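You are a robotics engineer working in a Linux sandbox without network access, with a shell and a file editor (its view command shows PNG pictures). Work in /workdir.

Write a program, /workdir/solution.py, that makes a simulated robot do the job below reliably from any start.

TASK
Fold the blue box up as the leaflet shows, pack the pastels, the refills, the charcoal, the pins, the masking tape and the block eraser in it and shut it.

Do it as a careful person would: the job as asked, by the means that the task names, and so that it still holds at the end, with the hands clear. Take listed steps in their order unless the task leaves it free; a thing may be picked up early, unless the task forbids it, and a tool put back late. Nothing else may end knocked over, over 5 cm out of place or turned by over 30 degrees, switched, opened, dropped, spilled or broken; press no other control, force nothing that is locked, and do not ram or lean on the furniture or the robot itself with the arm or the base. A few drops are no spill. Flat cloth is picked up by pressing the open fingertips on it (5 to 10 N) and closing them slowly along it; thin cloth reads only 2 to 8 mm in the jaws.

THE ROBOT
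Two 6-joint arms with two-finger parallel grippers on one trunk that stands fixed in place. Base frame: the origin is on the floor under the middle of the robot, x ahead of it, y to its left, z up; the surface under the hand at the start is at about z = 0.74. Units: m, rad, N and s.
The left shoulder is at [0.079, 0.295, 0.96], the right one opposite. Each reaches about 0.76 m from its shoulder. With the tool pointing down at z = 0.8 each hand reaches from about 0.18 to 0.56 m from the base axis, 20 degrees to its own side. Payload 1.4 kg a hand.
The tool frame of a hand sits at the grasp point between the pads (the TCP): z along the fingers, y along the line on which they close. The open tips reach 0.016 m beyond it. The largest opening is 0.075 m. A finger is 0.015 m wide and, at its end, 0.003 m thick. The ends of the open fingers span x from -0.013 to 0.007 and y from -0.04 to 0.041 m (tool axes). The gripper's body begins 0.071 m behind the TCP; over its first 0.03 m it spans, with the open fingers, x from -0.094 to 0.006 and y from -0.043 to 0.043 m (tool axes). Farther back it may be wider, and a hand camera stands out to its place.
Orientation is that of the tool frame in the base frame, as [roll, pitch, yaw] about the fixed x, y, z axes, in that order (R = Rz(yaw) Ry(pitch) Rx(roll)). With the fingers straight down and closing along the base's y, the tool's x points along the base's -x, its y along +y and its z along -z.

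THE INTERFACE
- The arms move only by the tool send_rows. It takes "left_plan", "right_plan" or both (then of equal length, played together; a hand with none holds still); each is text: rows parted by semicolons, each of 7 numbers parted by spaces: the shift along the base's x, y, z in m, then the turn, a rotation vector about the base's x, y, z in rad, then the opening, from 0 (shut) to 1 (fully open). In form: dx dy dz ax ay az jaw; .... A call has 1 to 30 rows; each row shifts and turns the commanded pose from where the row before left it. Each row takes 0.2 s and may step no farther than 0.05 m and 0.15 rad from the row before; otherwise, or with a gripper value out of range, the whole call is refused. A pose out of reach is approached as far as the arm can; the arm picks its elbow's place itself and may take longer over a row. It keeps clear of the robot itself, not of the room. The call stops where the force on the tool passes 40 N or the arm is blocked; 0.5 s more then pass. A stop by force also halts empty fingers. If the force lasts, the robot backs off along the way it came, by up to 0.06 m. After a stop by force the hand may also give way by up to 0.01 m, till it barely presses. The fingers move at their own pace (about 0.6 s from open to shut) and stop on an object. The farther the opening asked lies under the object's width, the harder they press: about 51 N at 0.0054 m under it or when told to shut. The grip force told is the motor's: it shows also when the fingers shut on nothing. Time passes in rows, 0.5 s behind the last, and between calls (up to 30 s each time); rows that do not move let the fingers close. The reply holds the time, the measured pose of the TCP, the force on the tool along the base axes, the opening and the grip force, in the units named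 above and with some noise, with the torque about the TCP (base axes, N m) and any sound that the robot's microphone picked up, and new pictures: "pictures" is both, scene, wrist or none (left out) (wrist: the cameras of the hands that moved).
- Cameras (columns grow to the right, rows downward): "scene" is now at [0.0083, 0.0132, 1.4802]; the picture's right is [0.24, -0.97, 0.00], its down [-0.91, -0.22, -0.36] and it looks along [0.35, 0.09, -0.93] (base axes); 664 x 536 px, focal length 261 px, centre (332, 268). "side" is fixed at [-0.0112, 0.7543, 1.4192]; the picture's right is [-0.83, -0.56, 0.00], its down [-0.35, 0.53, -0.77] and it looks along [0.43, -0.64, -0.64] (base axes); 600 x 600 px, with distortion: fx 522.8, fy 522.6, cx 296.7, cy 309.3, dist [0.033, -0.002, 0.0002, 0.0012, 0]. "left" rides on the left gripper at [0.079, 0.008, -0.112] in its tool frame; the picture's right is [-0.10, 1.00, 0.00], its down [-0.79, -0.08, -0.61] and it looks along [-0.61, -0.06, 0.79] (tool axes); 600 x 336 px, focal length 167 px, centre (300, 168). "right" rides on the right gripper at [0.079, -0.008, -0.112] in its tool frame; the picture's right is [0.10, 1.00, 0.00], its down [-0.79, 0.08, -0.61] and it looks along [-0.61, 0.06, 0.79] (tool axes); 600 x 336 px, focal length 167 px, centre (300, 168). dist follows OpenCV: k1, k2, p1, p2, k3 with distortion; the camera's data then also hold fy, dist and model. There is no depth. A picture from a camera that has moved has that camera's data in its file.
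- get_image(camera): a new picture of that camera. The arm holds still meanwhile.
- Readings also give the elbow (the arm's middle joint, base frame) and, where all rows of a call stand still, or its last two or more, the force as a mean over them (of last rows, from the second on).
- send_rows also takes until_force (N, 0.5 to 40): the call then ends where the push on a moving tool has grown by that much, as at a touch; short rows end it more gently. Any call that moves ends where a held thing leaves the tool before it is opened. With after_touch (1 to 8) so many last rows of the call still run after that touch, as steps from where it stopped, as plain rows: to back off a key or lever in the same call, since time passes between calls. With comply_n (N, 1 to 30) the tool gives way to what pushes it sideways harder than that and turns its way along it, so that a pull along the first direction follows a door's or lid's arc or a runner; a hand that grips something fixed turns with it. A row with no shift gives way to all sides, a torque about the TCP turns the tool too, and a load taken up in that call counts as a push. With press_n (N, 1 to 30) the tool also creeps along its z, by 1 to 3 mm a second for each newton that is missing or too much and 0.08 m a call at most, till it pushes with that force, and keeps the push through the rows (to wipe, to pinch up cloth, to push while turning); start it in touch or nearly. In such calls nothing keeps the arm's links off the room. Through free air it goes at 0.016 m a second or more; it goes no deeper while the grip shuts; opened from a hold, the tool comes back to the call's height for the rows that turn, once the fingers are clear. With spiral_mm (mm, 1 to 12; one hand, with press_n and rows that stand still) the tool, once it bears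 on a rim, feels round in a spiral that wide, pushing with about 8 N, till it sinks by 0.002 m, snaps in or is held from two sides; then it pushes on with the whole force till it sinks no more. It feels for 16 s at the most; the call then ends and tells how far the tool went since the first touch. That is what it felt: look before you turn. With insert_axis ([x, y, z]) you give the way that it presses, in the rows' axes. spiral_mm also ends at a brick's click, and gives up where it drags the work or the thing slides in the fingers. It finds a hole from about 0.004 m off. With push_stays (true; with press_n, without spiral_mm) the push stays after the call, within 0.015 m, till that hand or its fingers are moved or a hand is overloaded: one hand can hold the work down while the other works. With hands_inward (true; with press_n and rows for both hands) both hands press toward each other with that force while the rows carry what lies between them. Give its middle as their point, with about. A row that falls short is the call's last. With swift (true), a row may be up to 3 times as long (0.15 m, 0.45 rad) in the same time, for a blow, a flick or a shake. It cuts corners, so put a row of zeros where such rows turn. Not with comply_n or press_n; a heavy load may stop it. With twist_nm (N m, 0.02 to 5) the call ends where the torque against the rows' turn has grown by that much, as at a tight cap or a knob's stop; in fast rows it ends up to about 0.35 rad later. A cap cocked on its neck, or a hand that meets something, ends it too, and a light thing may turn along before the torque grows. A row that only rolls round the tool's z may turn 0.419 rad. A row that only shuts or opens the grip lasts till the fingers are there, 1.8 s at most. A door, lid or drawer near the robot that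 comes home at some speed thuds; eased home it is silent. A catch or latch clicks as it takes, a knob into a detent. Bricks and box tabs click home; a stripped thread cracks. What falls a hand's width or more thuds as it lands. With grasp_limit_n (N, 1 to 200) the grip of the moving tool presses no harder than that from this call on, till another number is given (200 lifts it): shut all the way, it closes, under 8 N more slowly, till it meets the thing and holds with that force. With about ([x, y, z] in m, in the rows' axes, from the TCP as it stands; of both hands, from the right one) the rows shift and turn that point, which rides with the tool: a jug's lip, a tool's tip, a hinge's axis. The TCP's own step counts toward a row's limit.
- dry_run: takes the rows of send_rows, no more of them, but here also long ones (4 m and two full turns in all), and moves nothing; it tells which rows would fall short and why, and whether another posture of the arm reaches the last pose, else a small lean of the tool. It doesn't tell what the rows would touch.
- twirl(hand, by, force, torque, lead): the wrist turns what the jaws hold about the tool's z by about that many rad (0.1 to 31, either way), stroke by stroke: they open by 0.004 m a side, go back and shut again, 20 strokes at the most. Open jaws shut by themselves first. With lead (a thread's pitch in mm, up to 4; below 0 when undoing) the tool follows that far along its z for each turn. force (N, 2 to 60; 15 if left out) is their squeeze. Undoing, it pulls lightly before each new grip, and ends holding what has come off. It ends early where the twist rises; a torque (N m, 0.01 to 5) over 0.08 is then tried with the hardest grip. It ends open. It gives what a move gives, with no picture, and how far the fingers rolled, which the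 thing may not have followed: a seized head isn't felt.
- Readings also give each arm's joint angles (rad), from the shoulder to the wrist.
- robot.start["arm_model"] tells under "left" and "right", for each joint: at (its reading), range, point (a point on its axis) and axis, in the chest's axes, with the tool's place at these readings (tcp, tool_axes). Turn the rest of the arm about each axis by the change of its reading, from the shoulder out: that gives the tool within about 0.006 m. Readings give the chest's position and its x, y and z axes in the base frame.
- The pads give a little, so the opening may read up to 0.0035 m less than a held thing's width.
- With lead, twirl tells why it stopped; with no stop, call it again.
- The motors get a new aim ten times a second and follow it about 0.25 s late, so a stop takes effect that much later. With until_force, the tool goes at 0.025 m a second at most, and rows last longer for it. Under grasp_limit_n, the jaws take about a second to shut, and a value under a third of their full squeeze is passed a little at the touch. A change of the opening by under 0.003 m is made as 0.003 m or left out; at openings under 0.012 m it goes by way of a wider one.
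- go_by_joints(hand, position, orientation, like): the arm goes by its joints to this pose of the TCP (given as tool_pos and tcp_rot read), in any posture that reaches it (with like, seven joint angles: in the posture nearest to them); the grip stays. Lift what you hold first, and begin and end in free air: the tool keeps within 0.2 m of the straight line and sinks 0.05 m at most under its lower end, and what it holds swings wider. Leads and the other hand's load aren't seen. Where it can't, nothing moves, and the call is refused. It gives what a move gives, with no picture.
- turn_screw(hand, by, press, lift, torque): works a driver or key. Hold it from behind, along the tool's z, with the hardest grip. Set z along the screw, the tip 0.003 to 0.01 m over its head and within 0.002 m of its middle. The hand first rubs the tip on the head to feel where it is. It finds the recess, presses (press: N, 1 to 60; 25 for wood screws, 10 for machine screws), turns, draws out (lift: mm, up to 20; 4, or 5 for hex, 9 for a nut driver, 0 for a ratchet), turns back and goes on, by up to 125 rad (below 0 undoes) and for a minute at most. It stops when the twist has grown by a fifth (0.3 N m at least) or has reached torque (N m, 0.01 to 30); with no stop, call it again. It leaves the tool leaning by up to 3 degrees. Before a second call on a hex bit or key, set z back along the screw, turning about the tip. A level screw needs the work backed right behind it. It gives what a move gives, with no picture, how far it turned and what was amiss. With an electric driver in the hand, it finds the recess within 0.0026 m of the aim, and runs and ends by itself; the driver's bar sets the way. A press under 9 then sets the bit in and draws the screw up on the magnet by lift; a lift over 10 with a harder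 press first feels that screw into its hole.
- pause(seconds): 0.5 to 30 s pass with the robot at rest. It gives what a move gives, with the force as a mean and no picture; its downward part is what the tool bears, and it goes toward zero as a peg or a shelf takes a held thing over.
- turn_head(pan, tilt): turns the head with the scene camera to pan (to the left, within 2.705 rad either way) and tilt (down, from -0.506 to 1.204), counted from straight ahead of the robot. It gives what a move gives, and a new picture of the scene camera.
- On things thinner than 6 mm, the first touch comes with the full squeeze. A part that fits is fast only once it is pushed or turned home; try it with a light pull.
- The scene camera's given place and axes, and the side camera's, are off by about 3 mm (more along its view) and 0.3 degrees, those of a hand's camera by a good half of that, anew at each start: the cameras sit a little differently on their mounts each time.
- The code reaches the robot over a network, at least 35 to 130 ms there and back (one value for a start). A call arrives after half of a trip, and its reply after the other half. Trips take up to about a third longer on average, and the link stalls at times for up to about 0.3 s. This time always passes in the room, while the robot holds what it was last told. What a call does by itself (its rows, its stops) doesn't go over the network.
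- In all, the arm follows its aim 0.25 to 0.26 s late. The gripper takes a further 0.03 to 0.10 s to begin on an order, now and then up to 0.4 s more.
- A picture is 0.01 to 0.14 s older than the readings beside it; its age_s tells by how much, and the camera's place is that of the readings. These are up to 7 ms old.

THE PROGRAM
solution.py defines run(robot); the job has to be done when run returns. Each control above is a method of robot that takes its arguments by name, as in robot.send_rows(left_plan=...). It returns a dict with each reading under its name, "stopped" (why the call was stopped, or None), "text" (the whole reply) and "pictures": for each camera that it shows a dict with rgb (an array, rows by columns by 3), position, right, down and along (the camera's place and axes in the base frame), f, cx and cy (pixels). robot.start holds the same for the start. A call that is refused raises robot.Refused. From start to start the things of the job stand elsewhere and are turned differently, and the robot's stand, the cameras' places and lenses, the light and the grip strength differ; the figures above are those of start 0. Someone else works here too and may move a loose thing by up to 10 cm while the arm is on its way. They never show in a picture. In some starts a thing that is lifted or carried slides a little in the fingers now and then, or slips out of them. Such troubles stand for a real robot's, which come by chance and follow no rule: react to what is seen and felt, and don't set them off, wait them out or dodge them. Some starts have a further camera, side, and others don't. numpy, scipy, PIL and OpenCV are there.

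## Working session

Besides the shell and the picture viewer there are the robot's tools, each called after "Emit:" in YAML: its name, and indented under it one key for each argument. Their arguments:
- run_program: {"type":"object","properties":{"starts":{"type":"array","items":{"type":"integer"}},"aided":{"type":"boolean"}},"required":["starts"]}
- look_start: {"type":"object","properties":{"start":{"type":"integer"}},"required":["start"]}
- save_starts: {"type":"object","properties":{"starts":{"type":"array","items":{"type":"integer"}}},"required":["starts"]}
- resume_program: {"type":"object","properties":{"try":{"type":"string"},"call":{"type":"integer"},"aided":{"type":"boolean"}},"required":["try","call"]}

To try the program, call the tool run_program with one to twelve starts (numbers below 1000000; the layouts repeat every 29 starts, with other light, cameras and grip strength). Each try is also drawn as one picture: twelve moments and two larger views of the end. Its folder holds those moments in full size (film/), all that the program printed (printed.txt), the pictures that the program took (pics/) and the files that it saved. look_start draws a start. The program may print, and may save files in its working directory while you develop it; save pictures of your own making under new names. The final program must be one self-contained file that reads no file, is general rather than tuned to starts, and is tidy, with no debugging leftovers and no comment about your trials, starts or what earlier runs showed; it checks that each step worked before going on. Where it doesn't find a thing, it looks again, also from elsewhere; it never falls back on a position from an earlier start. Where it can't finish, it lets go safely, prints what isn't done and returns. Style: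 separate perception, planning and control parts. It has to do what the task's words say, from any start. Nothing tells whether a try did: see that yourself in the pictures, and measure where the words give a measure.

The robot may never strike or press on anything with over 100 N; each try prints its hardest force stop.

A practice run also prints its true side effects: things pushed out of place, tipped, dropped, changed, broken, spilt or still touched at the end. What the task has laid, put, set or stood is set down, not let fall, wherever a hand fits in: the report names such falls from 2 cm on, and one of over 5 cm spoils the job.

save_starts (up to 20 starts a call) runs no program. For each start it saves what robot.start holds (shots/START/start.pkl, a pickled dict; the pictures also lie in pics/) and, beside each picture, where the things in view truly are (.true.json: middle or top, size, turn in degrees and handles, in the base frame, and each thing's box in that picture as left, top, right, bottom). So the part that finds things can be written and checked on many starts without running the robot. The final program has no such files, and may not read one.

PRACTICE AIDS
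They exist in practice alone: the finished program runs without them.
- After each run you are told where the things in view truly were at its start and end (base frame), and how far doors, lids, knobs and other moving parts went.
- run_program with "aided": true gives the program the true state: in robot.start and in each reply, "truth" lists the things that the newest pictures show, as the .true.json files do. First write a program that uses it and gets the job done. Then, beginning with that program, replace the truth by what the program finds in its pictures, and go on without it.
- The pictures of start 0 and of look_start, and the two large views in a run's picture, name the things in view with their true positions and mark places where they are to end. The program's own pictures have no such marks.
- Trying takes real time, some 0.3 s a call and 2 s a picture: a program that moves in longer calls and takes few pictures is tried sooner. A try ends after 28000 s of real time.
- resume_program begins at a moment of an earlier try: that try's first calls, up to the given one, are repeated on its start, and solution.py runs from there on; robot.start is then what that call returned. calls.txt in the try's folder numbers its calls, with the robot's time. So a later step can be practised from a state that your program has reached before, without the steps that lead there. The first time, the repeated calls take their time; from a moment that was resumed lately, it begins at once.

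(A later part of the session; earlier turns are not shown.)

```bash
cd /workdir; sed -n 1,470p src/e_planning.py
```

```text
# ======================================================================================
# Planning
# ======================================================================================

class Waypoint(NamedTuple):
    """A pose of the tool, its opening, and the load that its point `at` puts on the work."""
    pose: np.ndarray
    gap: float
    force: np.ndarray = ZERO
    at: np.ndarray = TIP
    moment: np.ndarray = ZERO

    def shifted(self, u=0, v=0, z=0):
        return Waypoint(frame(origin=(u, v, z)) @ self.pose, self.gap, at=self.at)

    def opened(self, gap):
        return self._replace(gap=gap)

    def on(self, box):
        """From the box frame to the base frame."""
        turn = box.pose[:3, :3]
        return self._replace(pose=box.pose @ self.pose, force=turn @ self.force,
                             moment=turn @ self.moment)

    @property
    def wrench(self):
        return np.r_[self.force, np.cross(self.pose[:3, :3] @ self.at, self.force) + self.moment]


def hand_at(point, yaw=0, tilt=0, roll=0, gap=0, force=ZERO, at=TIP, moment=ZERO):
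    """The tool with its point `at` on a point; the fingers lean by tilt toward the yaw."""
    turn, at = about(Z, yaw) @ about(Y, -tilt) @ about(X, roll) @ DOWN, np.array(at, float)
    return Waypoint(frame(turn, point - turn @ at), gap, np.array(force, float), at, moment)


PARKED = {hand: Waypoint(frame(DOWN, (250, 450 * SIDE[hand], 1000)), OPEN) for hand in HANDS}
HOVER = 72          # height from which the fingertips come down, over the walls


# ---- the ways to do each fold, in the box frame --------------------------------------

@dataclass
class Way:
    """One way to do a step.  Its cost is in mm of clearance that it is worth giving up."""
    hand: str
    cost: float

    def keys(self):
        """Waypoints that stand for the whole motion."""
        raise NotImplementedError

    def partner_keys(self):
        """What the other hand does meanwhile, key by key."""
        return []

    def footing(self):
        """Points that need the table under them."""
        return np.empty((0, 3))

    def brinks(self):
        """Points that may be over the table or beyond it, but not right at its edge."""
        return np.empty((0, 3))


@dataclass
class Straddle(Way):
    """The fingers stand on either side of a panel; sense tells which one is outside."""
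    name: str
    angle: float
    offset: float
    sense: int

    def __post_init__(self):
        self.panel = PANELS[self.name]
        self.origin = np.r_[self.panel.hinge, 0] + self.offset * self.panel.axis
        self.yaw = self.panel.outward - 90 * self.sense
        self.span = self.panel.depth * cos(self.angle)


@dataclass
class Pinch(Straddle):
    """Lifts a flat panel: one finger presses inside its crease, the other takes up its edge."""
    roll: float
    INSET, PRESS, LEVEL = 7, 20, -3.2

    def pose(self, inset, height, gap, roll, opening, press=0, share=0):
        back = 3 * (roll > 0)
        point = self.origin - (inset + back * cos(roll)) * self.panel.across + height * Z
        inner = np.array([0, -self.sense * (gap / 2 + back), TIP[2]])
        waypoint = hand_at(point, self.yaw, 0, self.sense * roll, opening, -press * Z, inner)
        return waypoint._replace(at=inner + self.sense * gap * share * Y)

    def above(self):
        return self.pose(10, HOVER, OPEN, 0, OPEN)

    def lowered(self, height, press=0):
        gap = self.INSET + self.span + 6
        return self.pose(self.INSET, height, gap, self.LEVEL, gap, press, 0.45)

    def shut(self):
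        return self.pose(self.INSET - 1, CARD, self.INSET + self.span - 1, self.LEVEL, 0,
                         self.PRESS, 0.45)

    def inset(self, tool, gap):
        return (self.origin - apply(tool, [0, -self.sense * gap / 2, TIP[2]])) @ self.panel.across

    def rolling(self, inset, gap):
        return [self.pose(inset, CARD, gap, roll, 0, self.PRESS - 3)
                for roll in np.linspace(0, self.roll, 10)]

    def leaving(self, inset, gap):
        return [self.pose(inset, 6, gap + 20, self.roll, OPEN)] * 2 + [
            self.pose(15, 14, OPEN, 0, OPEN), self.above()]

    def keys(self):
        return [self.above(), self.lowered(CARD), self.leaving(self.INSET, self.span + 7)[0]]

    def footing(self):
        return np.array([self.origin - 4 * self.panel.across])

    def brinks(self):
        return np.array([self.origin + (self.span + 3) * self.panel.across])


@dataclass
class Sweep(Straddle):
    """Bends a lifted panel over, to a peak from which it springs back to upright."""
    tilt: float
    peak: float
    GAP = 45

    def pose(self, out, height, force=ZERO):
        at = [TIP_CORNER[0] * (self.tilt > 0), self.sense * self.GAP / 2, TIP[2]]
        return hand_at(self.origin + out * self.panel.across + height * Z, self.yaw, self.tilt, 0,
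                       self.GAP, force, at)

    def at_angle(self, angle, effort=1):
        depth, across = self.panel.depth, self.panel.across
        moment = effort * crease_moment(self.name, angle, self.angle)
        if angle <= 90:
            lap = np.interp(angle, [40, 70], [min(11, depth * sin(self.angle) + 0.5), 11])
            push = max(5 * effort, moment / depth / max(sin(angle), 0.6))
            return self.pose(depth * cos(angle) + CARD / 2 * sin(angle),
                             CARD / 2 + depth * sin(angle) - lap, -push * across)
        radius = depth - 11
        if self.name in SIDES:      # far over, the ears' feet bear on the flat walls
            moment += effort * np.interp(angle, [130, 145], [0, 150])
        return self.pose(radius * cos(angle) + CARD / 2 * sin(angle),
                         CARD / 2 * (1 - cos(angle)) + radius * sin(angle),
                         moment / radius * (cos(angle) * Z - sin(angle) * across))

    def beside(self, off, up):
        return self.at_angle(self.angle).shifted(*(off * self.panel.across + up * Z))

    def above(self):
        return self.pose(self.span + 14, HOVER)

    def bending(self):
        first = np.arange(self.angle + 6, 50, 6)
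        return [self.at_angle(a) for a in np.r_[first, np.linspace(max(52, self.angle), self.peak, 10)]]

    def leaving(self):
        return [self.at_angle(angle, max(0, (angle - 90) / (self.peak - 89)))
                for angle in np.arange(self.peak, 89, -22)] + [self.pose(20, HOVER)]

    def keys(self):
        return [self.above(), self.beside(14, 0), self.at_angle(90), self.at_angle(self.peak)]


@dataclass
class EarTurn(Way):
    """Takes an ear of an upright side wall from above and turns it in; first is the hand's turn."""
    name: str
    angle: float
    first: float
    peak: float
    GAP, HEIGHT = 34, 16

    def pose(self, turn, gap, height=HEIGHT, place=None):
        hinge = PANELS[self.name].hinge
        side, end = np.sign(hinge)
        way = direction(end * (90 + side * (turn if place is None else place)))
        point = np.array([side * PANELS["far"].hinge[0], hinge[1]]) + (42 if side > 0 else 37) * way
        return hand_at(np.r_[point, height], end * (90 + side * turn) + 180 * (side > 0), gap=gap)

    def around(self, height=HEIGHT):
        return self.pose(self.first, self.GAP, height, self.angle)

    def turning(self, start, end):
        return [self.pose(turn, 0) for turn in np.linspace(start, end, int(abs(end - start) / 6) + 2)[1:]]

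    def keys(self):
        return [self.around(HOVER), self.around(), self.pose(88, 22, HOVER)] + [
            self.pose(turn, 0) for turn in np.linspace(self.first, self.peak, 6)]


def strip_point(angles, beyond):
    """(v, z) on the middle plane of the front strip, beyond the inner wall's crease or before it."""
    front, top, inner = (direction(180 - total) for total in np.cumsum(angles))
    return (np.array([PANELS["front"].hinge[1], CARD / 2]) + PANELS["front"].depth * front
            + (PANELS["top"].depth + min(beyond, 0)) * top + max(beyond, 0) * inner)


def strip_face(angles, name, beyond):
    """(v, z) on the outer face of a panel of the front strip."""
    fold = panel_frames(dict(zip(STRIP, angles)))[name]
    return apply(fold, [0, PANELS[name].hinge[1] - beyond, 0])[1:]


@dataclass
class StripWay(Way):
    angles: tuple
    offset: float
    tilt: float


@dataclass
class Crack(StripWay):
    """Wedges the front wall up and bends its two close creases, one after the other.

    Card goes on bending where it has once given way.  So the jaws hold the inner crease
    straight, with their tips just short of the upper one, while that one is bent.
    """
    WEDGE, LOOSE, STEEPEST = 43, 25, 128
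    TAKEN, UPRIGHT = (62, 2, 20), (82, 0, 0)

    def pose(self, point, slope, gap=0, moment=0, force=(0, 0)):
        at = [TIP_CORNER[0] if self.tilt else TIP[0], (CARD - max(gap, CARD)) / 2, TIP[2]]
        turn = about(X, 90 - slope) @ about(Y, -self.tilt) @ DOWN
        return Waypoint(frame(turn, np.r_[self.offset, point] - turn @ at), gap, np.r_[0, force],
                        np.array(at), -moment * X)

    def along(self, angles, beyond, gap=0, moment=0, force=(0, 0)):
        return self.pose(strip_point(angles, beyond), sum(angles), gap, moment, force)

    def bending(self, start, end, beyond, moment):
        """With a moment in the crease that is bent, and that of the front wall's own crease."""
        stages = np.linspace(start, end, int(abs(np.subtract(end, start)).max() / 10) + 2)[1:]
        return [self.along(angles, beyond, 0, moment, direction(90 - angles[0])
                           * (np.clip(6 * (angles[0] - 42), -150, 220) - moment) / (48 + max(beyond, 0)))
                for angles in stages]

    @staticmethod
    def bend(tool):
        """By how much the strip is bent between its foot and the fingers."""
        return heading(apply(tool, TIP)[1:] - (PANELS["front"].hinge[1], CARD / 2)) - heading(-tool[1:3, 2])

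    def approach(self):
        """Two waypoints before the inner wall's edge, then those that take the strip up."""
        if self.angles[0] > 15:
            slope = min(sum(self.angles), self.STEEPEST)
            root = strip_point(self.angles, 14) + 6 * direction(90 - slope + 180)
            return [self.pose(root + off * direction(180 - slope), slope, 50) for off in (66, 42, 0)] + [
                self.pose(strip_point(self.angles, 14), slope, self.LOOSE)]
        edge = strip_point(self.angles, PANELS["inner"].depth)
        under = min(16, (edge[1] - 5.5) / sin(self.WEDGE))
        tip = edge + under * direction(-self.WEDGE)
        return [self.pose(tip + shift, self.WEDGE, self.LOOSE) for shift in ((-25, 50), (-14, 1), (-2, 0))] + [
            self.along(angles, beyond, self.LOOSE, force=force) for angles, beyond, force in (
                ((8, 5, 32), 41 - under, (1, 2)), ((30, 6, 28), 25, (3, 1)),
                ((55, 5, 25), 20, (3, 0)), ((80, 4, 24), 16, (3, 0)), ((70, 2, 20), 14, (2, 0)))]

    def keys(self):
        return self.approach() + [self.along((16, 8, 104), 12), self.along((50, 75, 0), -6),
                                  self.along((16, 112, 0), -6), self.along((55, 60, 0), 60, 37)]


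@dataclass
class Tuck(StripWay):
    """Rolls the front wall up and its inner wall over, and presses the tabs into the floor."""
    ROLL = 42

    def pose(self, point, gap, roll, force=(0, 0)):
        """The leading finger on a point."""
        return hand_at(np.r_[self.offset, point], 0, self.tilt, roll, gap, np.r_[0, force], [0, gap / 2, TIP[2]])

    def behind(self, front, force=0, off=0):
        """The trailing finger behind the front wall."""
        angles = (front, *self.angles[1:])
        if front < 90 - self.ROLL:
            point = strip_face(angles, "front", 47) + 14 * direction(self.ROLL - 90)
        else:
            point = strip_face(angles, "front", 34)
        return self.pose(point - (off, 0) + OPEN * direction(self.ROLL), OPEN, self.ROLL, (force, 0))

    def over(self, total):
        """The leading finger on the inner wall, the three creases adding up to a total."""
        extra = (total - 88 - sum(self.angles[1:])) / 2
        angles = (88, self.angles[1] + extra, self.angles[2] + extra)
        roll, push, press = (np.interp(total, [158, 180, 205, 230], values)
                             for values in ([self.ROLL, 28, 12, 0], [5, 4, 3, 1], [0, -3, -4, -4]))
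        point = strip_face(angles, "inner", 35)
        gap = min((point[0] - strip_face(angles, "front", 30)[0]) / cos(roll), OPEN)
        return self.pose(point, gap, roll, (push, press))

    def clamp(self, height, press=0):
        return self.pose((-66, height), 9.5, -1, (0, -press)).opened(0)

    def start(self):
        return self.behind(self.angles[0], 0, 9)

    def raising(self):
        return [self.behind(front, front / 17) for front in np.linspace(max(50, self.angles[0]), 86, 3)]

    def rolling(self):
        first = min(83 + sum(self.angles[1:]), 215)
        return [self.over(total) for total in np.linspace(first, 230, 4)] + [
            self.pose((-56, 24), 19.5, -1), self.clamp(26)]

    def keys(self):
        return [self.start().shifted(0, -25, 45), self.start(), *self.raising(), *self.rolling(), self.clamp(86)]


@dataclass
class WallGrip(Way):
    """Takes an upright wall from above."""
    name: str
    offset: float
    sense: int
    tilt: float

    def pose(self, height=27, gap=0):
        panel = PANELS[self.name]
        middle = np.r_[panel.hinge, height] + self.offset * panel.axis
        middle -= 3.3 * (self.name == "front") * panel.across
        return hand_at(middle, panel.outward - 90 * self.sense, self.tilt, gap=gap)

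    def keys(self):
        return [self.pose(HOVER, 40), self.pose()]


@dataclass
class Drag(Way):
    """Both hands press on the flat blank, far apart."""
    offset: float
    turn: float
    SPOTS = {"left": 225, "right": -100}

    def pair(self, height=CARD, press=0):
        return [hand_at([self.offset, self.SPOTS[hand], height], self.turn - 22 * SIDE[hand], 10, 0, 15,
                        -press * Z, TIP_CORNER) for hand in HANDS]

    def keys(self):
        return [self.pair(HOVER)[0], self.pair()[0]]

    def partner_keys(self):
        return [self.pair(HOVER)[1], self.pair()[1]]

    def footing(self):
        return np.array([[self.offset - 10, v, 0] for v in self.SPOTS.values()])


def lid_point(back, lid, along, flap=0, down=0, out=0):
    """(v, z) so far along the lid, then down the flap, then off the outer face."""
    return (np.array([PANELS["back"].hinge[1], CARD / 2]) + 47.1 * direction(back)
            + along * direction(back + lid) + down * direction(back + lid + flap)
            + out * direction(back + lid + flap - 90))


@dataclass
class LidWay(Way):
    """The left hand works on the lid, from behind; the right hand holds the front wall."""
    back: float
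    lid: float
    flap: float
    tilt: float
    MIDDLE, LID = -5, PANELS["lid"].depth

    def holding(self, height=27, gap=0, force=(0, 0)):
        return hand_at([self.MIDDLE, -70.8, height], gap=gap, force=np.r_[0, force])

    def partner_keys(self):
        return [self.holding()] * len(self.keys())


@dataclass
class LidLift(LidWay):
    """Takes the flap and lifts the lid with the back wall off the table."""

    def pose(self, back, down=21, gap=0, pull=0):
        flap = min(self.flap - 0.35 * back, 80 - 0.7 * back)
        return hand_at(np.r_[self.MIDDLE, lid_point(back, self.lid, self.LID, flap, down)], 0, self.tilt,
                       back + self.lid + flap - 90, gap, np.r_[0, pull * direction(back + 90)])

    def keys(self):
        return [self.pose(self.back, 75, 30), self.pose(self.back), self.pose(25), self.pose(50),
                self.pose(24, 65, 30)]


@dataclass
class LidPush(LidWay):
    """Pushes the lifted lid up from below till the back wall stands."""

    def pose(self, back, off=0, push=0):
        slope = max(back, 48)
        point = (lid_point(back, self.lid, self.LID, out=CARD / 2) - 22 * direction(slope)
                 + off * direction(slope - 90))
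        return hand_at(np.r_[self.MIDDLE, point], 0, self.tilt, -58, 0,
                       np.r_[0, push * direction(back + 90)], [0, -3, TIP[2]])

    def keys(self):
        return [self.pose(self.back, 30).shifted(0, 25, 45), self.pose(self.back, 30),
                self.pose(60), self.pose(94), self.pose(48, 25).shifted(0, 30, 30)]


@dataclass
class LidClose(LidWay):
    """The left hand spans lid and back wall; the right one holds against it, then guides the flap."""
    ROLL, AJAR = 66, 68

    def spanning(self, back, lid, push=0, slant=0, off=12, out=0, brace=0):
        """The leading finger on the lid, the trailing one so far off the back wall."""
        lid = max(lid, self.lid)
        point = lid_point(back, lid, np.interp(lid, [30, 60], [48, 56]), out=CARD / 2 + out)
        trail = np.array([75.5 + off, 32]) - point
        if back < 90:
            gap, roll = min(OPEN, (point[1] - 36) / 0.92), self.ROLL
        elif length(trail) < OPEN:
            gap, roll = length(trail), min(self.ROLL, -heading(trail))
        else:
            gap, roll = OPEN, min(self.ROLL, np.arccos(min(trail[0] / OPEN, 1)) / DEG)
        force = np.r_[0, push * direction(90 + back + lid + slant)] - brace * Y
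        at = [0, -gap / 2 - np.interp(back + lid + roll, [170, 185], [3, 0]), TIP[2]]
        return hand_at(np.r_[self.MIDDLE, point], 0, self.tilt, -roll, gap, force, at)

    def backstop(self, roll, push, off=0):
        return hand_at([self.MIDDLE, -75.5 - off, 30 + roll / 7], 0, self.tilt, roll, 30, push * Y,
                       [TIP[0], -15, TIP[2]])

    def pointing(self, point, force=(0, 0)):
        return hand_at(np.r_[self.MIDDLE, point], 0, self.tilt, self.ROLL, 0, np.r_[0, force])

    def on_flap(self, lid, flap, push, down, out=2):
        return self.pointing(lid_point(90, lid, self.LID, flap, down, out), push * direction(180 + lid + flap))

    def start(self):
        return self.spanning(self.back, self.lid, out=15).shifted(0, 60, 40)

    def raising(self):
        """(left, right) waypoints till the lid leans over the box."""
        backs = np.linspace(min(self.back, 85), 90, 6)
        return [(self.spanning(back, 0, (back - backs[0]) / 20), self.holding(force=(hold, -8)))
                for back, hold in zip(backs, (0, 0, 0, 1, 1, 2))] + [
            (self.spanning(90, lid, push), self.holding(force=(hold, -8)))
            for lid, push, hold in ((12, 4, 3), (22, 6, 4), (30, 6.5, 4))]

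    def handing_over(self):
        return [(self.spanning(90, 30, 6.5), self.holding(force=(4, 0)))] + [
            (self.spanning(90, lid, 6.5), self.backstop(roll, 4))
            for lid, roll in ((30, 10), (33, 25), (36, 40), (38, 55))]

    def lowering(self):
        return [(self.spanning(90, lid, push, slant, off), self.backstop(55, hold))
                for lid, push, slant, off, hold in ((45, 6.5, 3, 10, 3), (52, 6, 6, 7, 2),
                                                    (60, 5, 8, 6, 1.5), (self.AJAR, 4.5, 10, 5, 1))]

    def withdrawing(self):
        return [self.backstop(55, 0, 6), self.backstop(55, 0, 35), self.pointing((-120, 86))]

    def ready(self):
        return self.spanning(90, self.AJAR, 4.5, 10, 1), self.on_flap(self.AJAR, self.flap, 0, 24, 15)

    def tucking(self):
        stages = [(self.AJAR, push, flap, bend, down) for push, flap, bend, down in zip(
            (4, 3, 3, 3.5), np.linspace(self.flap, 110, 4), (0, 1.5, 3.5, 5.5), (28, 26, 24, 22))]
        stages += [(72, 5, 108, 5.5, 21), (77, 5, 106, 6, 18)]
        return [(self.spanning(90, lid, push, 10, 1, brace=0.88 * bend), self.on_flap(lid, flap, bend, down))
                for lid, push, flap, bend, down in stages]

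    def pressing(self):
```

```bash
cd /workdir; cat src/f_control.py; cat src/b_models.py
```

```text
# ======================================================================================
# Control
# ======================================================================================

class Trouble(Exception):
    """An attempt that has to be broken off."""


class Slipped(Trouble):
    """What the fingers held has left them."""


class Arm:
    """Turns wanted joint angles and loads into rows, allowing for friction, sag and softness."""
    PLAY = np.array([1.2, 4.8, 3.3, 14, 11.5, 10.5]) / 1000     # rad that friction holds back
    STIFFNESS = np.array([200, 350, 250, 19, 10.5, 9]) * 1000   # N mm per rad

    def __init__(self, hand, chain, reply):
        self.hand, self.chain, self.sag = hand, chain, np.zeros(6)
        self.read(reply)
        self.opening = min(self.gap, OPEN)
        self.anchor()

    def read(self, reply):
        roll, pitch, yaw = np.array(reply[self.hand + "_tcp_rot"]) / DEG
        pose = frame(about(Z, yaw) @ about(Y, pitch) @ about(X, roll),
                     1000 * np.array(reply[self.hand + "_tool_pos"]))
        self.angles = self.chain.solve(pose, np.array(reply[self.hand + "_joint angles"])[JOINTS])[0]
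        self.gap = 1000 * reply[self.hand + "_finger_gap"]

    def anchor(self):
        """The commanded pose has become the measured one."""
        self.wanted = self.expected = self.aimed = self.commanded = self.angles
        self.goal, self.wrench = None, np.zeros(6)

    def learn_sag(self):
        """For an arm at rest in free air."""
        self.sag = self.sag + 0.7 * (self.expected - self.angles)
        self.expected = self.angles

    def row(self, angles, opening, wrench):
        lead = angles - self.expected
        self.aimed = np.where(abs(lead) > 3e-4,
                              angles + self.sag + self.PLAY * np.clip(lead / 0.0015, -1, 1), self.aimed)
        self.expected = np.clip(self.expected, self.aimed - self.sag - self.PLAY,
                                self.aimed - self.sag + self.PLAY)
        command = np.clip(self.aimed + self.chain.jacobian(angles)[1].T @ wrench / self.STIFFNESS,
                          self.chain.low + 0.002, self.chain.high - 0.002)
        step = difference(*self.chain.forward(np.array([command, self.commanded]))[0])
        self.wanted, self.commanded, self.opening, self.wrench = angles, command, opening, wrench
        return np.r_[step[:3] / 1000, step[3:], np.clip(opening / OPEN, 0, 1)]


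class Rig:
    """Moves the hands to where they should truly be.  All waypoints are in the base frame."""

    def __init__(self, robot):
        self.robot = robot
        self.belief = Belief({hand: Chain(robot.start, hand) for hand in HANDS})
        self.arms = {hand: Arm(hand, self.belief.chains[hand], robot.start) for hand in HANDS}
        self.clicks = 0

    def call(self, control, **arguments):
        try:
            reply = getattr(self.robot, control)(**arguments)
        except self.robot.Refused as refusal:
            raise Trouble(f"{control} was refused: {refusal}") from None
        if "left_tool_pos" in reply:
            for arm in self.arms.values():
                arm.read(reply)
        self.clicks += str(reply.get("heard", "")).count("click")
        return reply

    def postures(self):
        return {hand: (arm.angles, arm.gap) for hand, arm in self.arms.items()}

    def tool(self, hand):
        return self.belief.tool_pose(hand, self.arms[hand].angles)

    def aim(self, hand):
        arm = self.arms[hand]
        return self.belief.tool_pose(hand, arm.wanted) if arm.goal is None else arm.goal

    def here(self, hand):
        return Waypoint(self.aim(hand), self.arms[hand].opening)

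    def readings_for(self, hand, pose, near=None):
        if near is None:
            near = self.belief.true_chain(hand).solve(pose)[0]
        angles, miss = self.belief.readings_for(hand, pose, near)
        if miss > 6:
            raise Trouble(f"out of the {hand} hand's reach")
        return angles

    def move(self, paths, step=35, turn=0.11, dwell=0, sudden=False, **options):
        """Straight from waypoint to waypoint.  Sudden: the fingers get their opening at once."""
        tracks = {hand: [] for hand in paths}
        last = {hand: (self.aim(hand), self.arms[hand].opening, self.arms[hand].wrench) for hand in paths}
        for stage in zip(*paths.values()):
            count = 1
            for hand, end in zip(paths, stage):
                way = difference(end.pose, last[hand][0])
                count = max(count, int(np.ceil(max(length(way[:3]) / step, length(way[3:]) / turn,
                                                   length(end.force - last[hand][2][:3]) / 8) - 1e-6)))
            for hand, end in zip(paths, stage):
                pose, gap, wrench = last[hand]
                gap = end.gap if sudden else gap
                for share in np.arange(1, count + 1) / count:
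                    near = tracks[hand][-1][0] if tracks[hand] else self.arms[hand].wanted
                    tracks[hand].append((self.readings_for(hand, blend(pose, end.pose, share), near),
                                         gap + share * (end.gap - gap), wrench + share * (end.wrench - wrench)))
                last[hand] = (end.pose, end.gap, end.wrench)
        self._play(tracks, dwell, **options)
        for hand in paths:
            self.arms[hand].goal = last[hand][0]

    def swing(self, routes, goals):
        """From node to node of each route by the joints, through free air."""
        tracks = {}
        for hand, nodes in routes.items():
            legs = zip([self.arms[hand].wanted] + nodes, nodes)
            tracks[hand] = [(angles, goals[hand].gap, np.zeros(6)) for a, b in legs
                            for angles in np.linspace(a, b, int(abs(b - a).max() / 0.09) + 2)[1:]]
        count = max(map(len, tracks.values()))
        self._play({hand: track + track[-1:] * (count - len(track)) for hand, track in tracks.items()}, 2)
        for hand in routes:
            self.arms[hand].goal = goals[hand].pose
            self.arms[hand].learn_sag()

    def settle(self, hand, rounds=1, within=1.2):
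        """Nudge a hand in free air till it is where it should be."""
        self.arms[hand].learn_sag()
        for _ in range(rounds):
            if length(apply(self.tool(hand), TIP) - apply(self.aim(hand), TIP)) <= within:
                break
            self.move({hand: [self.here(hand)]}, dwell=1)
            self.arms[hand].learn_sag()

    def _play(self, tracks, dwell, carrying=False, **options):
        stages = list(zip(*tracks.values()))
        stages += stages[-1:] * dwell
        while stages:
            rows, owners = [], []
            for index, stage in enumerate(stages):
                steps = np.array([self.arms[hand].row(*point) for hand, point in zip(tracks, stage)])
                parts = int(max(length(steps[:, :3]).max() / 0.0495, length(steps[:, 3:6]).max() / 0.149)) + 1
                steps[:, :6] /= parts
                rows += [steps] * parts
                owners += [index] * parts
            done = self._send(list(tracks), rows, carrying, options)
            stages = stages[owners[done] + 1:] if done < len(rows) else []

    def _send(self, hands, rows, carrying, options):
        """The number of rows that ran.  Card that springs out of the fingers is no trouble."""
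        for first in range(0, len(rows), 30):
            plans = {hand + "_plan": "; ".join(" ".join(f"{value:.5f}" for value in row[k])
                                               for row in rows[first:first + 30])
                     for k, hand in enumerate(hands)}
            reply = self.call("send_rows", **plans, **options)
            stopped = reply["stopped"] or next((key for key in reply if "out of reach" in key), None)
            if stopped:
                for hand in hands:
                    self.arms[hand].anchor()
                if "left the tool" not in stopped:
                    raise Trouble(stopped)
                if carrying:
                    raise Slipped(stopped)
                row = re.search(r"row (\d+)", stopped)
                return first + int(row.group(1)) - 1 if row else first
        return len(rows)

# ======================================================================================
# Models: the arms and the box
# ======================================================================================

HANDS = ("left", "right")
OTHER = {"left": "right", "right": "left"}
SIDE = {"left": 1, "right": -1}
JOINTS = [0, 1, 3, 4, 5, 6]             # the six that move, of the seven that are read
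TABLE = 740.0
OPEN = 75.0
DOWN = np.diag([-1.0, 1.0, -1.0])       # fingers down, hand camera toward the robot
TIP = np.array([-1.5, 0.0, 16.5])       # between the fingertips, in the tool frame
TIP_CORNER = np.array([6.0, 0.0, 16.5])  # what touches first when the fingers lean forward


class Chain:
    """Kinematics of one arm, as its motors read; for one posture or for a stack of them."""

    def __init__(self, start, hand):
        model = start["arm_model"][hand]
        chest = frame(np.array(start["chest axes"]).T, 1000 * np.array(start["chest position"]))
        self.zero = np.array(model["at"])[JOINTS]
        self.low, self.high = np.array(model["range"])[JOINTS].T
        self.points = apply(chest, 1000 * np.array(model["point"])[JOINTS])
        axes = np.array(model["axis"])[JOINTS] @ chest[:3, :3].T
        self.axes = axes / length(axes)[:, None]
        self.screws = np.zeros((6, 4, 4))
        self.screws[:, :3, :3] = np.cross(np.eye(3), self.axes[:, None])
        self.screws[:, :3, 3] = np.cross(self.points, self.axes)
        turn = rotation(rotation_vector(chest[:3, :3] @ np.array(model["tool_axes"]).T @ DOWN))
        self.tool = frame(turn @ DOWN, apply(chest, 1000 * np.array(model["tcp"])))

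    def forward(self, angles):
        """The tool's pose, and a point on and the direction of each joint's axis."""
        turns = (angles - self.zero)[..., None, None]
        links = (np.eye(4) + np.sin(turns) * self.screws
                 + (1 - np.cos(turns)) * (self.screws @ self.screws))
        for joint in range(1, 6):
            links[..., joint, :, :] = links[..., joint - 1, :, :] @ links[..., joint, :, :]
        points, axes = (np.einsum("...jab,jb->...ja", links[..., :3, :3], vectors)
                        for vectors in (self.points, self.axes))
        return links[..., 5, :, :] @ self.tool, points + links[..., :3, 3], axes

    def jacobian(self, angles):
        pose, points, axes = self.forward(angles)
        sweeps = np.cross(axes, pose[..., None, :3, 3] - points)
        return pose, np.concatenate([sweeps, axes], -1).swapaxes(-1, -2)

    def bearing(self, points):
        return heading(points - self.points[0])

    def solve(self, goal, angles=None, rounds=10):
        """The joint angles nearest to a pose, and by how much they miss it."""
        if angles is None:
            bearing = self.bearing(apply(goal, [-44, 0, -167]))
            angles = np.tile([0, 0.7, 1.5, 0.6, 1.57, 0], bearing.shape + (1,))
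            swivel = wrap(bearing - self.bearing(self.points[3])) * DEG
            angles[..., 0] = self.zero[0] + swivel * self.axes[0, 2]
        weights = np.array([1, 1, 1, 200, 200, 200])
        for _ in range(rounds):
            pose, jacobian = self.jacobian(angles)
            error = weights * difference(goal, pose)
            if length(error).max() < 0.02:
                break
            rows = jacobian.swapaxes(-1, -2) * weights
            step = np.linalg.solve(rows @ rows.swapaxes(-1, -2) + 20 * np.eye(6),
                                   rows @ error[..., None])[..., 0]
            step *= 0.5 / np.maximum(abs(step).max(-1, keepdims=True), 0.5)
            angles = np.clip(angles + step, self.low, self.high)
        return angles, length(error)

    def slack(self, angles):
        """The way left to a joint's stop or to the stretched elbow."""
        return np.minimum(np.minimum(angles - self.low, self.high - angles).min(-1),
                          angles[..., 2] - 0.55)


# The arm as balls.  On the hand: x, y, z and radius in the tool frame, the first four
# riding on the fingers.  On the links: shares of the joints' points, and radius.
HAND_BALLS = np.array([
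    [-7, -23, -5, 13], [1, 6, 2, 6], [-4, 7, -51, 8], [-5, 15, -26, 14], [-76, 50, -66, 4],
    [-76, -50, -66, 4], [-5, 40, -68, 10], [-6, -44, -60, 11], [-63, 4, -93, 26],
    [-40, -7, -135, 32], [80, 6, -119, 9], [29, -5, -121, 8], [-52, 5, -184, 36]], float)
LINK_BALLS = np.array([
    [0, 0, 1, 0, 0, 0, 53], [0, 0, 0, 1, 0, 0, 50], [0, 0, .33, .67, 0, 0, 39],
    [0, 0, .67, .33, 0, 0, 44], [0, 0, 0, 0, 1, 0, 47], [0, 0, 0, .5, .5, 0, 50],
    [0, .25, .75, 0, 0, 0, 55], [0, .5, .5, 0, 0, 0, 55], [0, .75, .25, 0, 0, 0, 55]])
RADII = np.r_[HAND_BALLS[:, 3], LINK_BALLS[:, 6]]
PALM = lattice(np.linspace(-94, 6, 6), np.linspace(-43, 43, 5), [-71, -101])
HAND_BODY = np.r_[PALM, lattice([30, 60, 80, 98], [-22, 0, 22], [-100, -135]),
                  lattice([-79, -44, -9], [-35, 0, 35], [-130, -165])]


def finger_points(gap, side, heights=(8, 20, 32, 44, 58, 72)):
    """Points on one finger (tool frame), at these distances from its tip."""
    return np.array([[x, side * (gap / 2 + y), TIP[2] - height] for height in heights
                     for x in (-9 - 0.45 * height, -1.5, 6) for y in (0, 3 + 0.28 * height)])


def hand_points(gap):
    return np.r_[HAND_BODY, finger_points(gap, 1), finger_points(gap, -1)]


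def arm_balls(chain, angles, gap):
    pose, points, _ = chain.forward(angles)
    spread = np.outer([1, -1, 1, -1] + [0] * 9, Y) * np.asarray(gap)[..., None, None] / 2
    return np.concatenate([apply(pose, HAND_BALLS[:, :3] + spread), LINK_BALLS[:, :6] @ points], -2)


CARD = 2.8


@dataclass(frozen=True)
class Panel:
    """A piece of the blank, in the box frame with the blank flat."""
    parent: str
    hinge: tuple        # a point on its crease
    outward: float      # heading from the crease to the opposite edge
    outline: list

    @property
    def across(self):
        return np.r_[direction(self.outward), 0]

    @property
    def axis(self):
        return np.cross(self.across, Z)

    @property
    def depth(self):
        """From the hinge point straight across to the opposite edge."""
        corners = np.array(self.outline) - self.hinge
        along, across = corners @ self.axis[:2], corners @ self.across[:2]
        return np.interp(0, *np.transpose(sorted(zip(along[across > 1], across[across > 1]))))

    @property
    def width(self):
        return np.ptp(np.array(self.outline) @ self.axis[:2])


def blank_panels():
    def mirrored(half):
        return half + [(-u, v) for u, v in half[::-1]]

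    panels = {
        "floor": Panel("", (0, 0), 0, mirrored([(96.4, -74.1), (96.4, 74.1)])),
        "front": Panel("floor", (0, -74.1), -90, mirrored([(97.8, -121.2), (97.8, -74.1)])),
        "top": Panel("front", (0, -121.2), -90, mirrored([(93.6, -127.9), (93.6, -121.2)])),
        "inner": Panel("top", (0, -127.9), -90, mirrored([
            (36, -172.6), (37.5, -175.4), (68.5, -175.4), (70, -172.6), (90.5, -172.6),
            (93.6, -127.9)])),
        "back": Panel("floor", (0, 74.1), 90, mirrored([(96.4, 74.1), (96.4, 122)])),
        "lid": Panel("back", (0, 121.2), 90, mirrored([(92.5, 121.2), (92.5, 259.2)])),
        "flap": Panel("lid", (0, 259.2), 90, mirrored([(87, 259.2), (75, 297.5)]))}
    for side, sign, outward in (("near", -1, 180), ("far", 1, 0)):
        for name, parent, hinge, way, outline in (
                (side, "floor", (96.4, 0), outward,
                 [(96.4, -71.5), (143.4, -71.5), (143.4, 71.5), (96.4, 71.5)]),
                (side + " front ear", side, (120, -70.8), -90,
                 [(99.6, -130), (131, -130), (141.5, -110.5), (141.5, -70.8), (99.6, -70.8)]),
                (side + " back ear", side, (120, 70.5), 90,
                 [(99.6, 70.5), (141.5, 70.5), (141.5, 105), (131, 125), (99.6, 125)]),
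                (side + " wing", "lid", (92, 203), outward,
                 [(92, 127), (98.5, 128), (105, 132), (112, 139), (121, 151.5), (131, 169),
                  (131, 237), (92, 252)])):
            panels[name] = Panel(parent, (sign * hinge[0], hinge[1]), way,
                                 [(sign * u, v) for u, v in outline][::sign])
    return panels


PANELS = blank_panels()
CREASES = [name for name in PANELS if name != "floor"]
SIDES = ("near", "far")
STRIP = ("front", "top", "inner")       # the three panels of the double front wall


def lineage(name):
    """The creases that carry a panel."""
    return [] if name == "floor" else [name] + lineage(PANELS[name].parent)


def panel_frames(angles):
    """For each panel the motion from the flat blank to where it is."""
    frames = {"floor": np.eye(4)}
    for name in CREASES:
        panel = PANELS[name]
        fold = np.r_[ZERO, panel.axis * angles.get(name, 0) * DEG]
        frames[name] = frames[panel.parent] @ twisted(fold, np.r_[panel.hinge, CARD / 2])
    return frames


def crease_moment(name, angle, rest):
    """The moment (N mm) that holds a crease at an angle beyond where it rests."""
    per_mm = np.interp(angle, [45, 86, 120, 160], [1.7, 1.25, 1.0, 0.9])
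    return PANELS[name].width * per_mm * np.clip((angle - rest) / 25, 0, 1)


@dataclass(frozen=True)
class Box:
    x: float
    y: float
    yaw: float
    angles: dict

    @property
    def pose(self):
        return frame(about(Z, self.yaw), (self.x, self.y, TABLE))

    def folded(self, angles):
        return replace(self, angles={**self.angles, **angles})

    def placed(self, x, y, yaw):
        return replace(self, x=x, y=y, yaw=yaw)

    def toward(self, other, share):
        return self.placed(*(a + share * (b - a) for a, b in
                             ((self.x, other.x), (self.y, other.y), (self.yaw, other.yaw))))

    def corners(self):
        """The corners of all panels, in the base frame."""
        frames = panel_frames(self.angles)
        return np.vstack([apply(self.pose @ frames[name], [(*p, 0) for p in panel.outline])
                          for name, panel in PANELS.items()])
```

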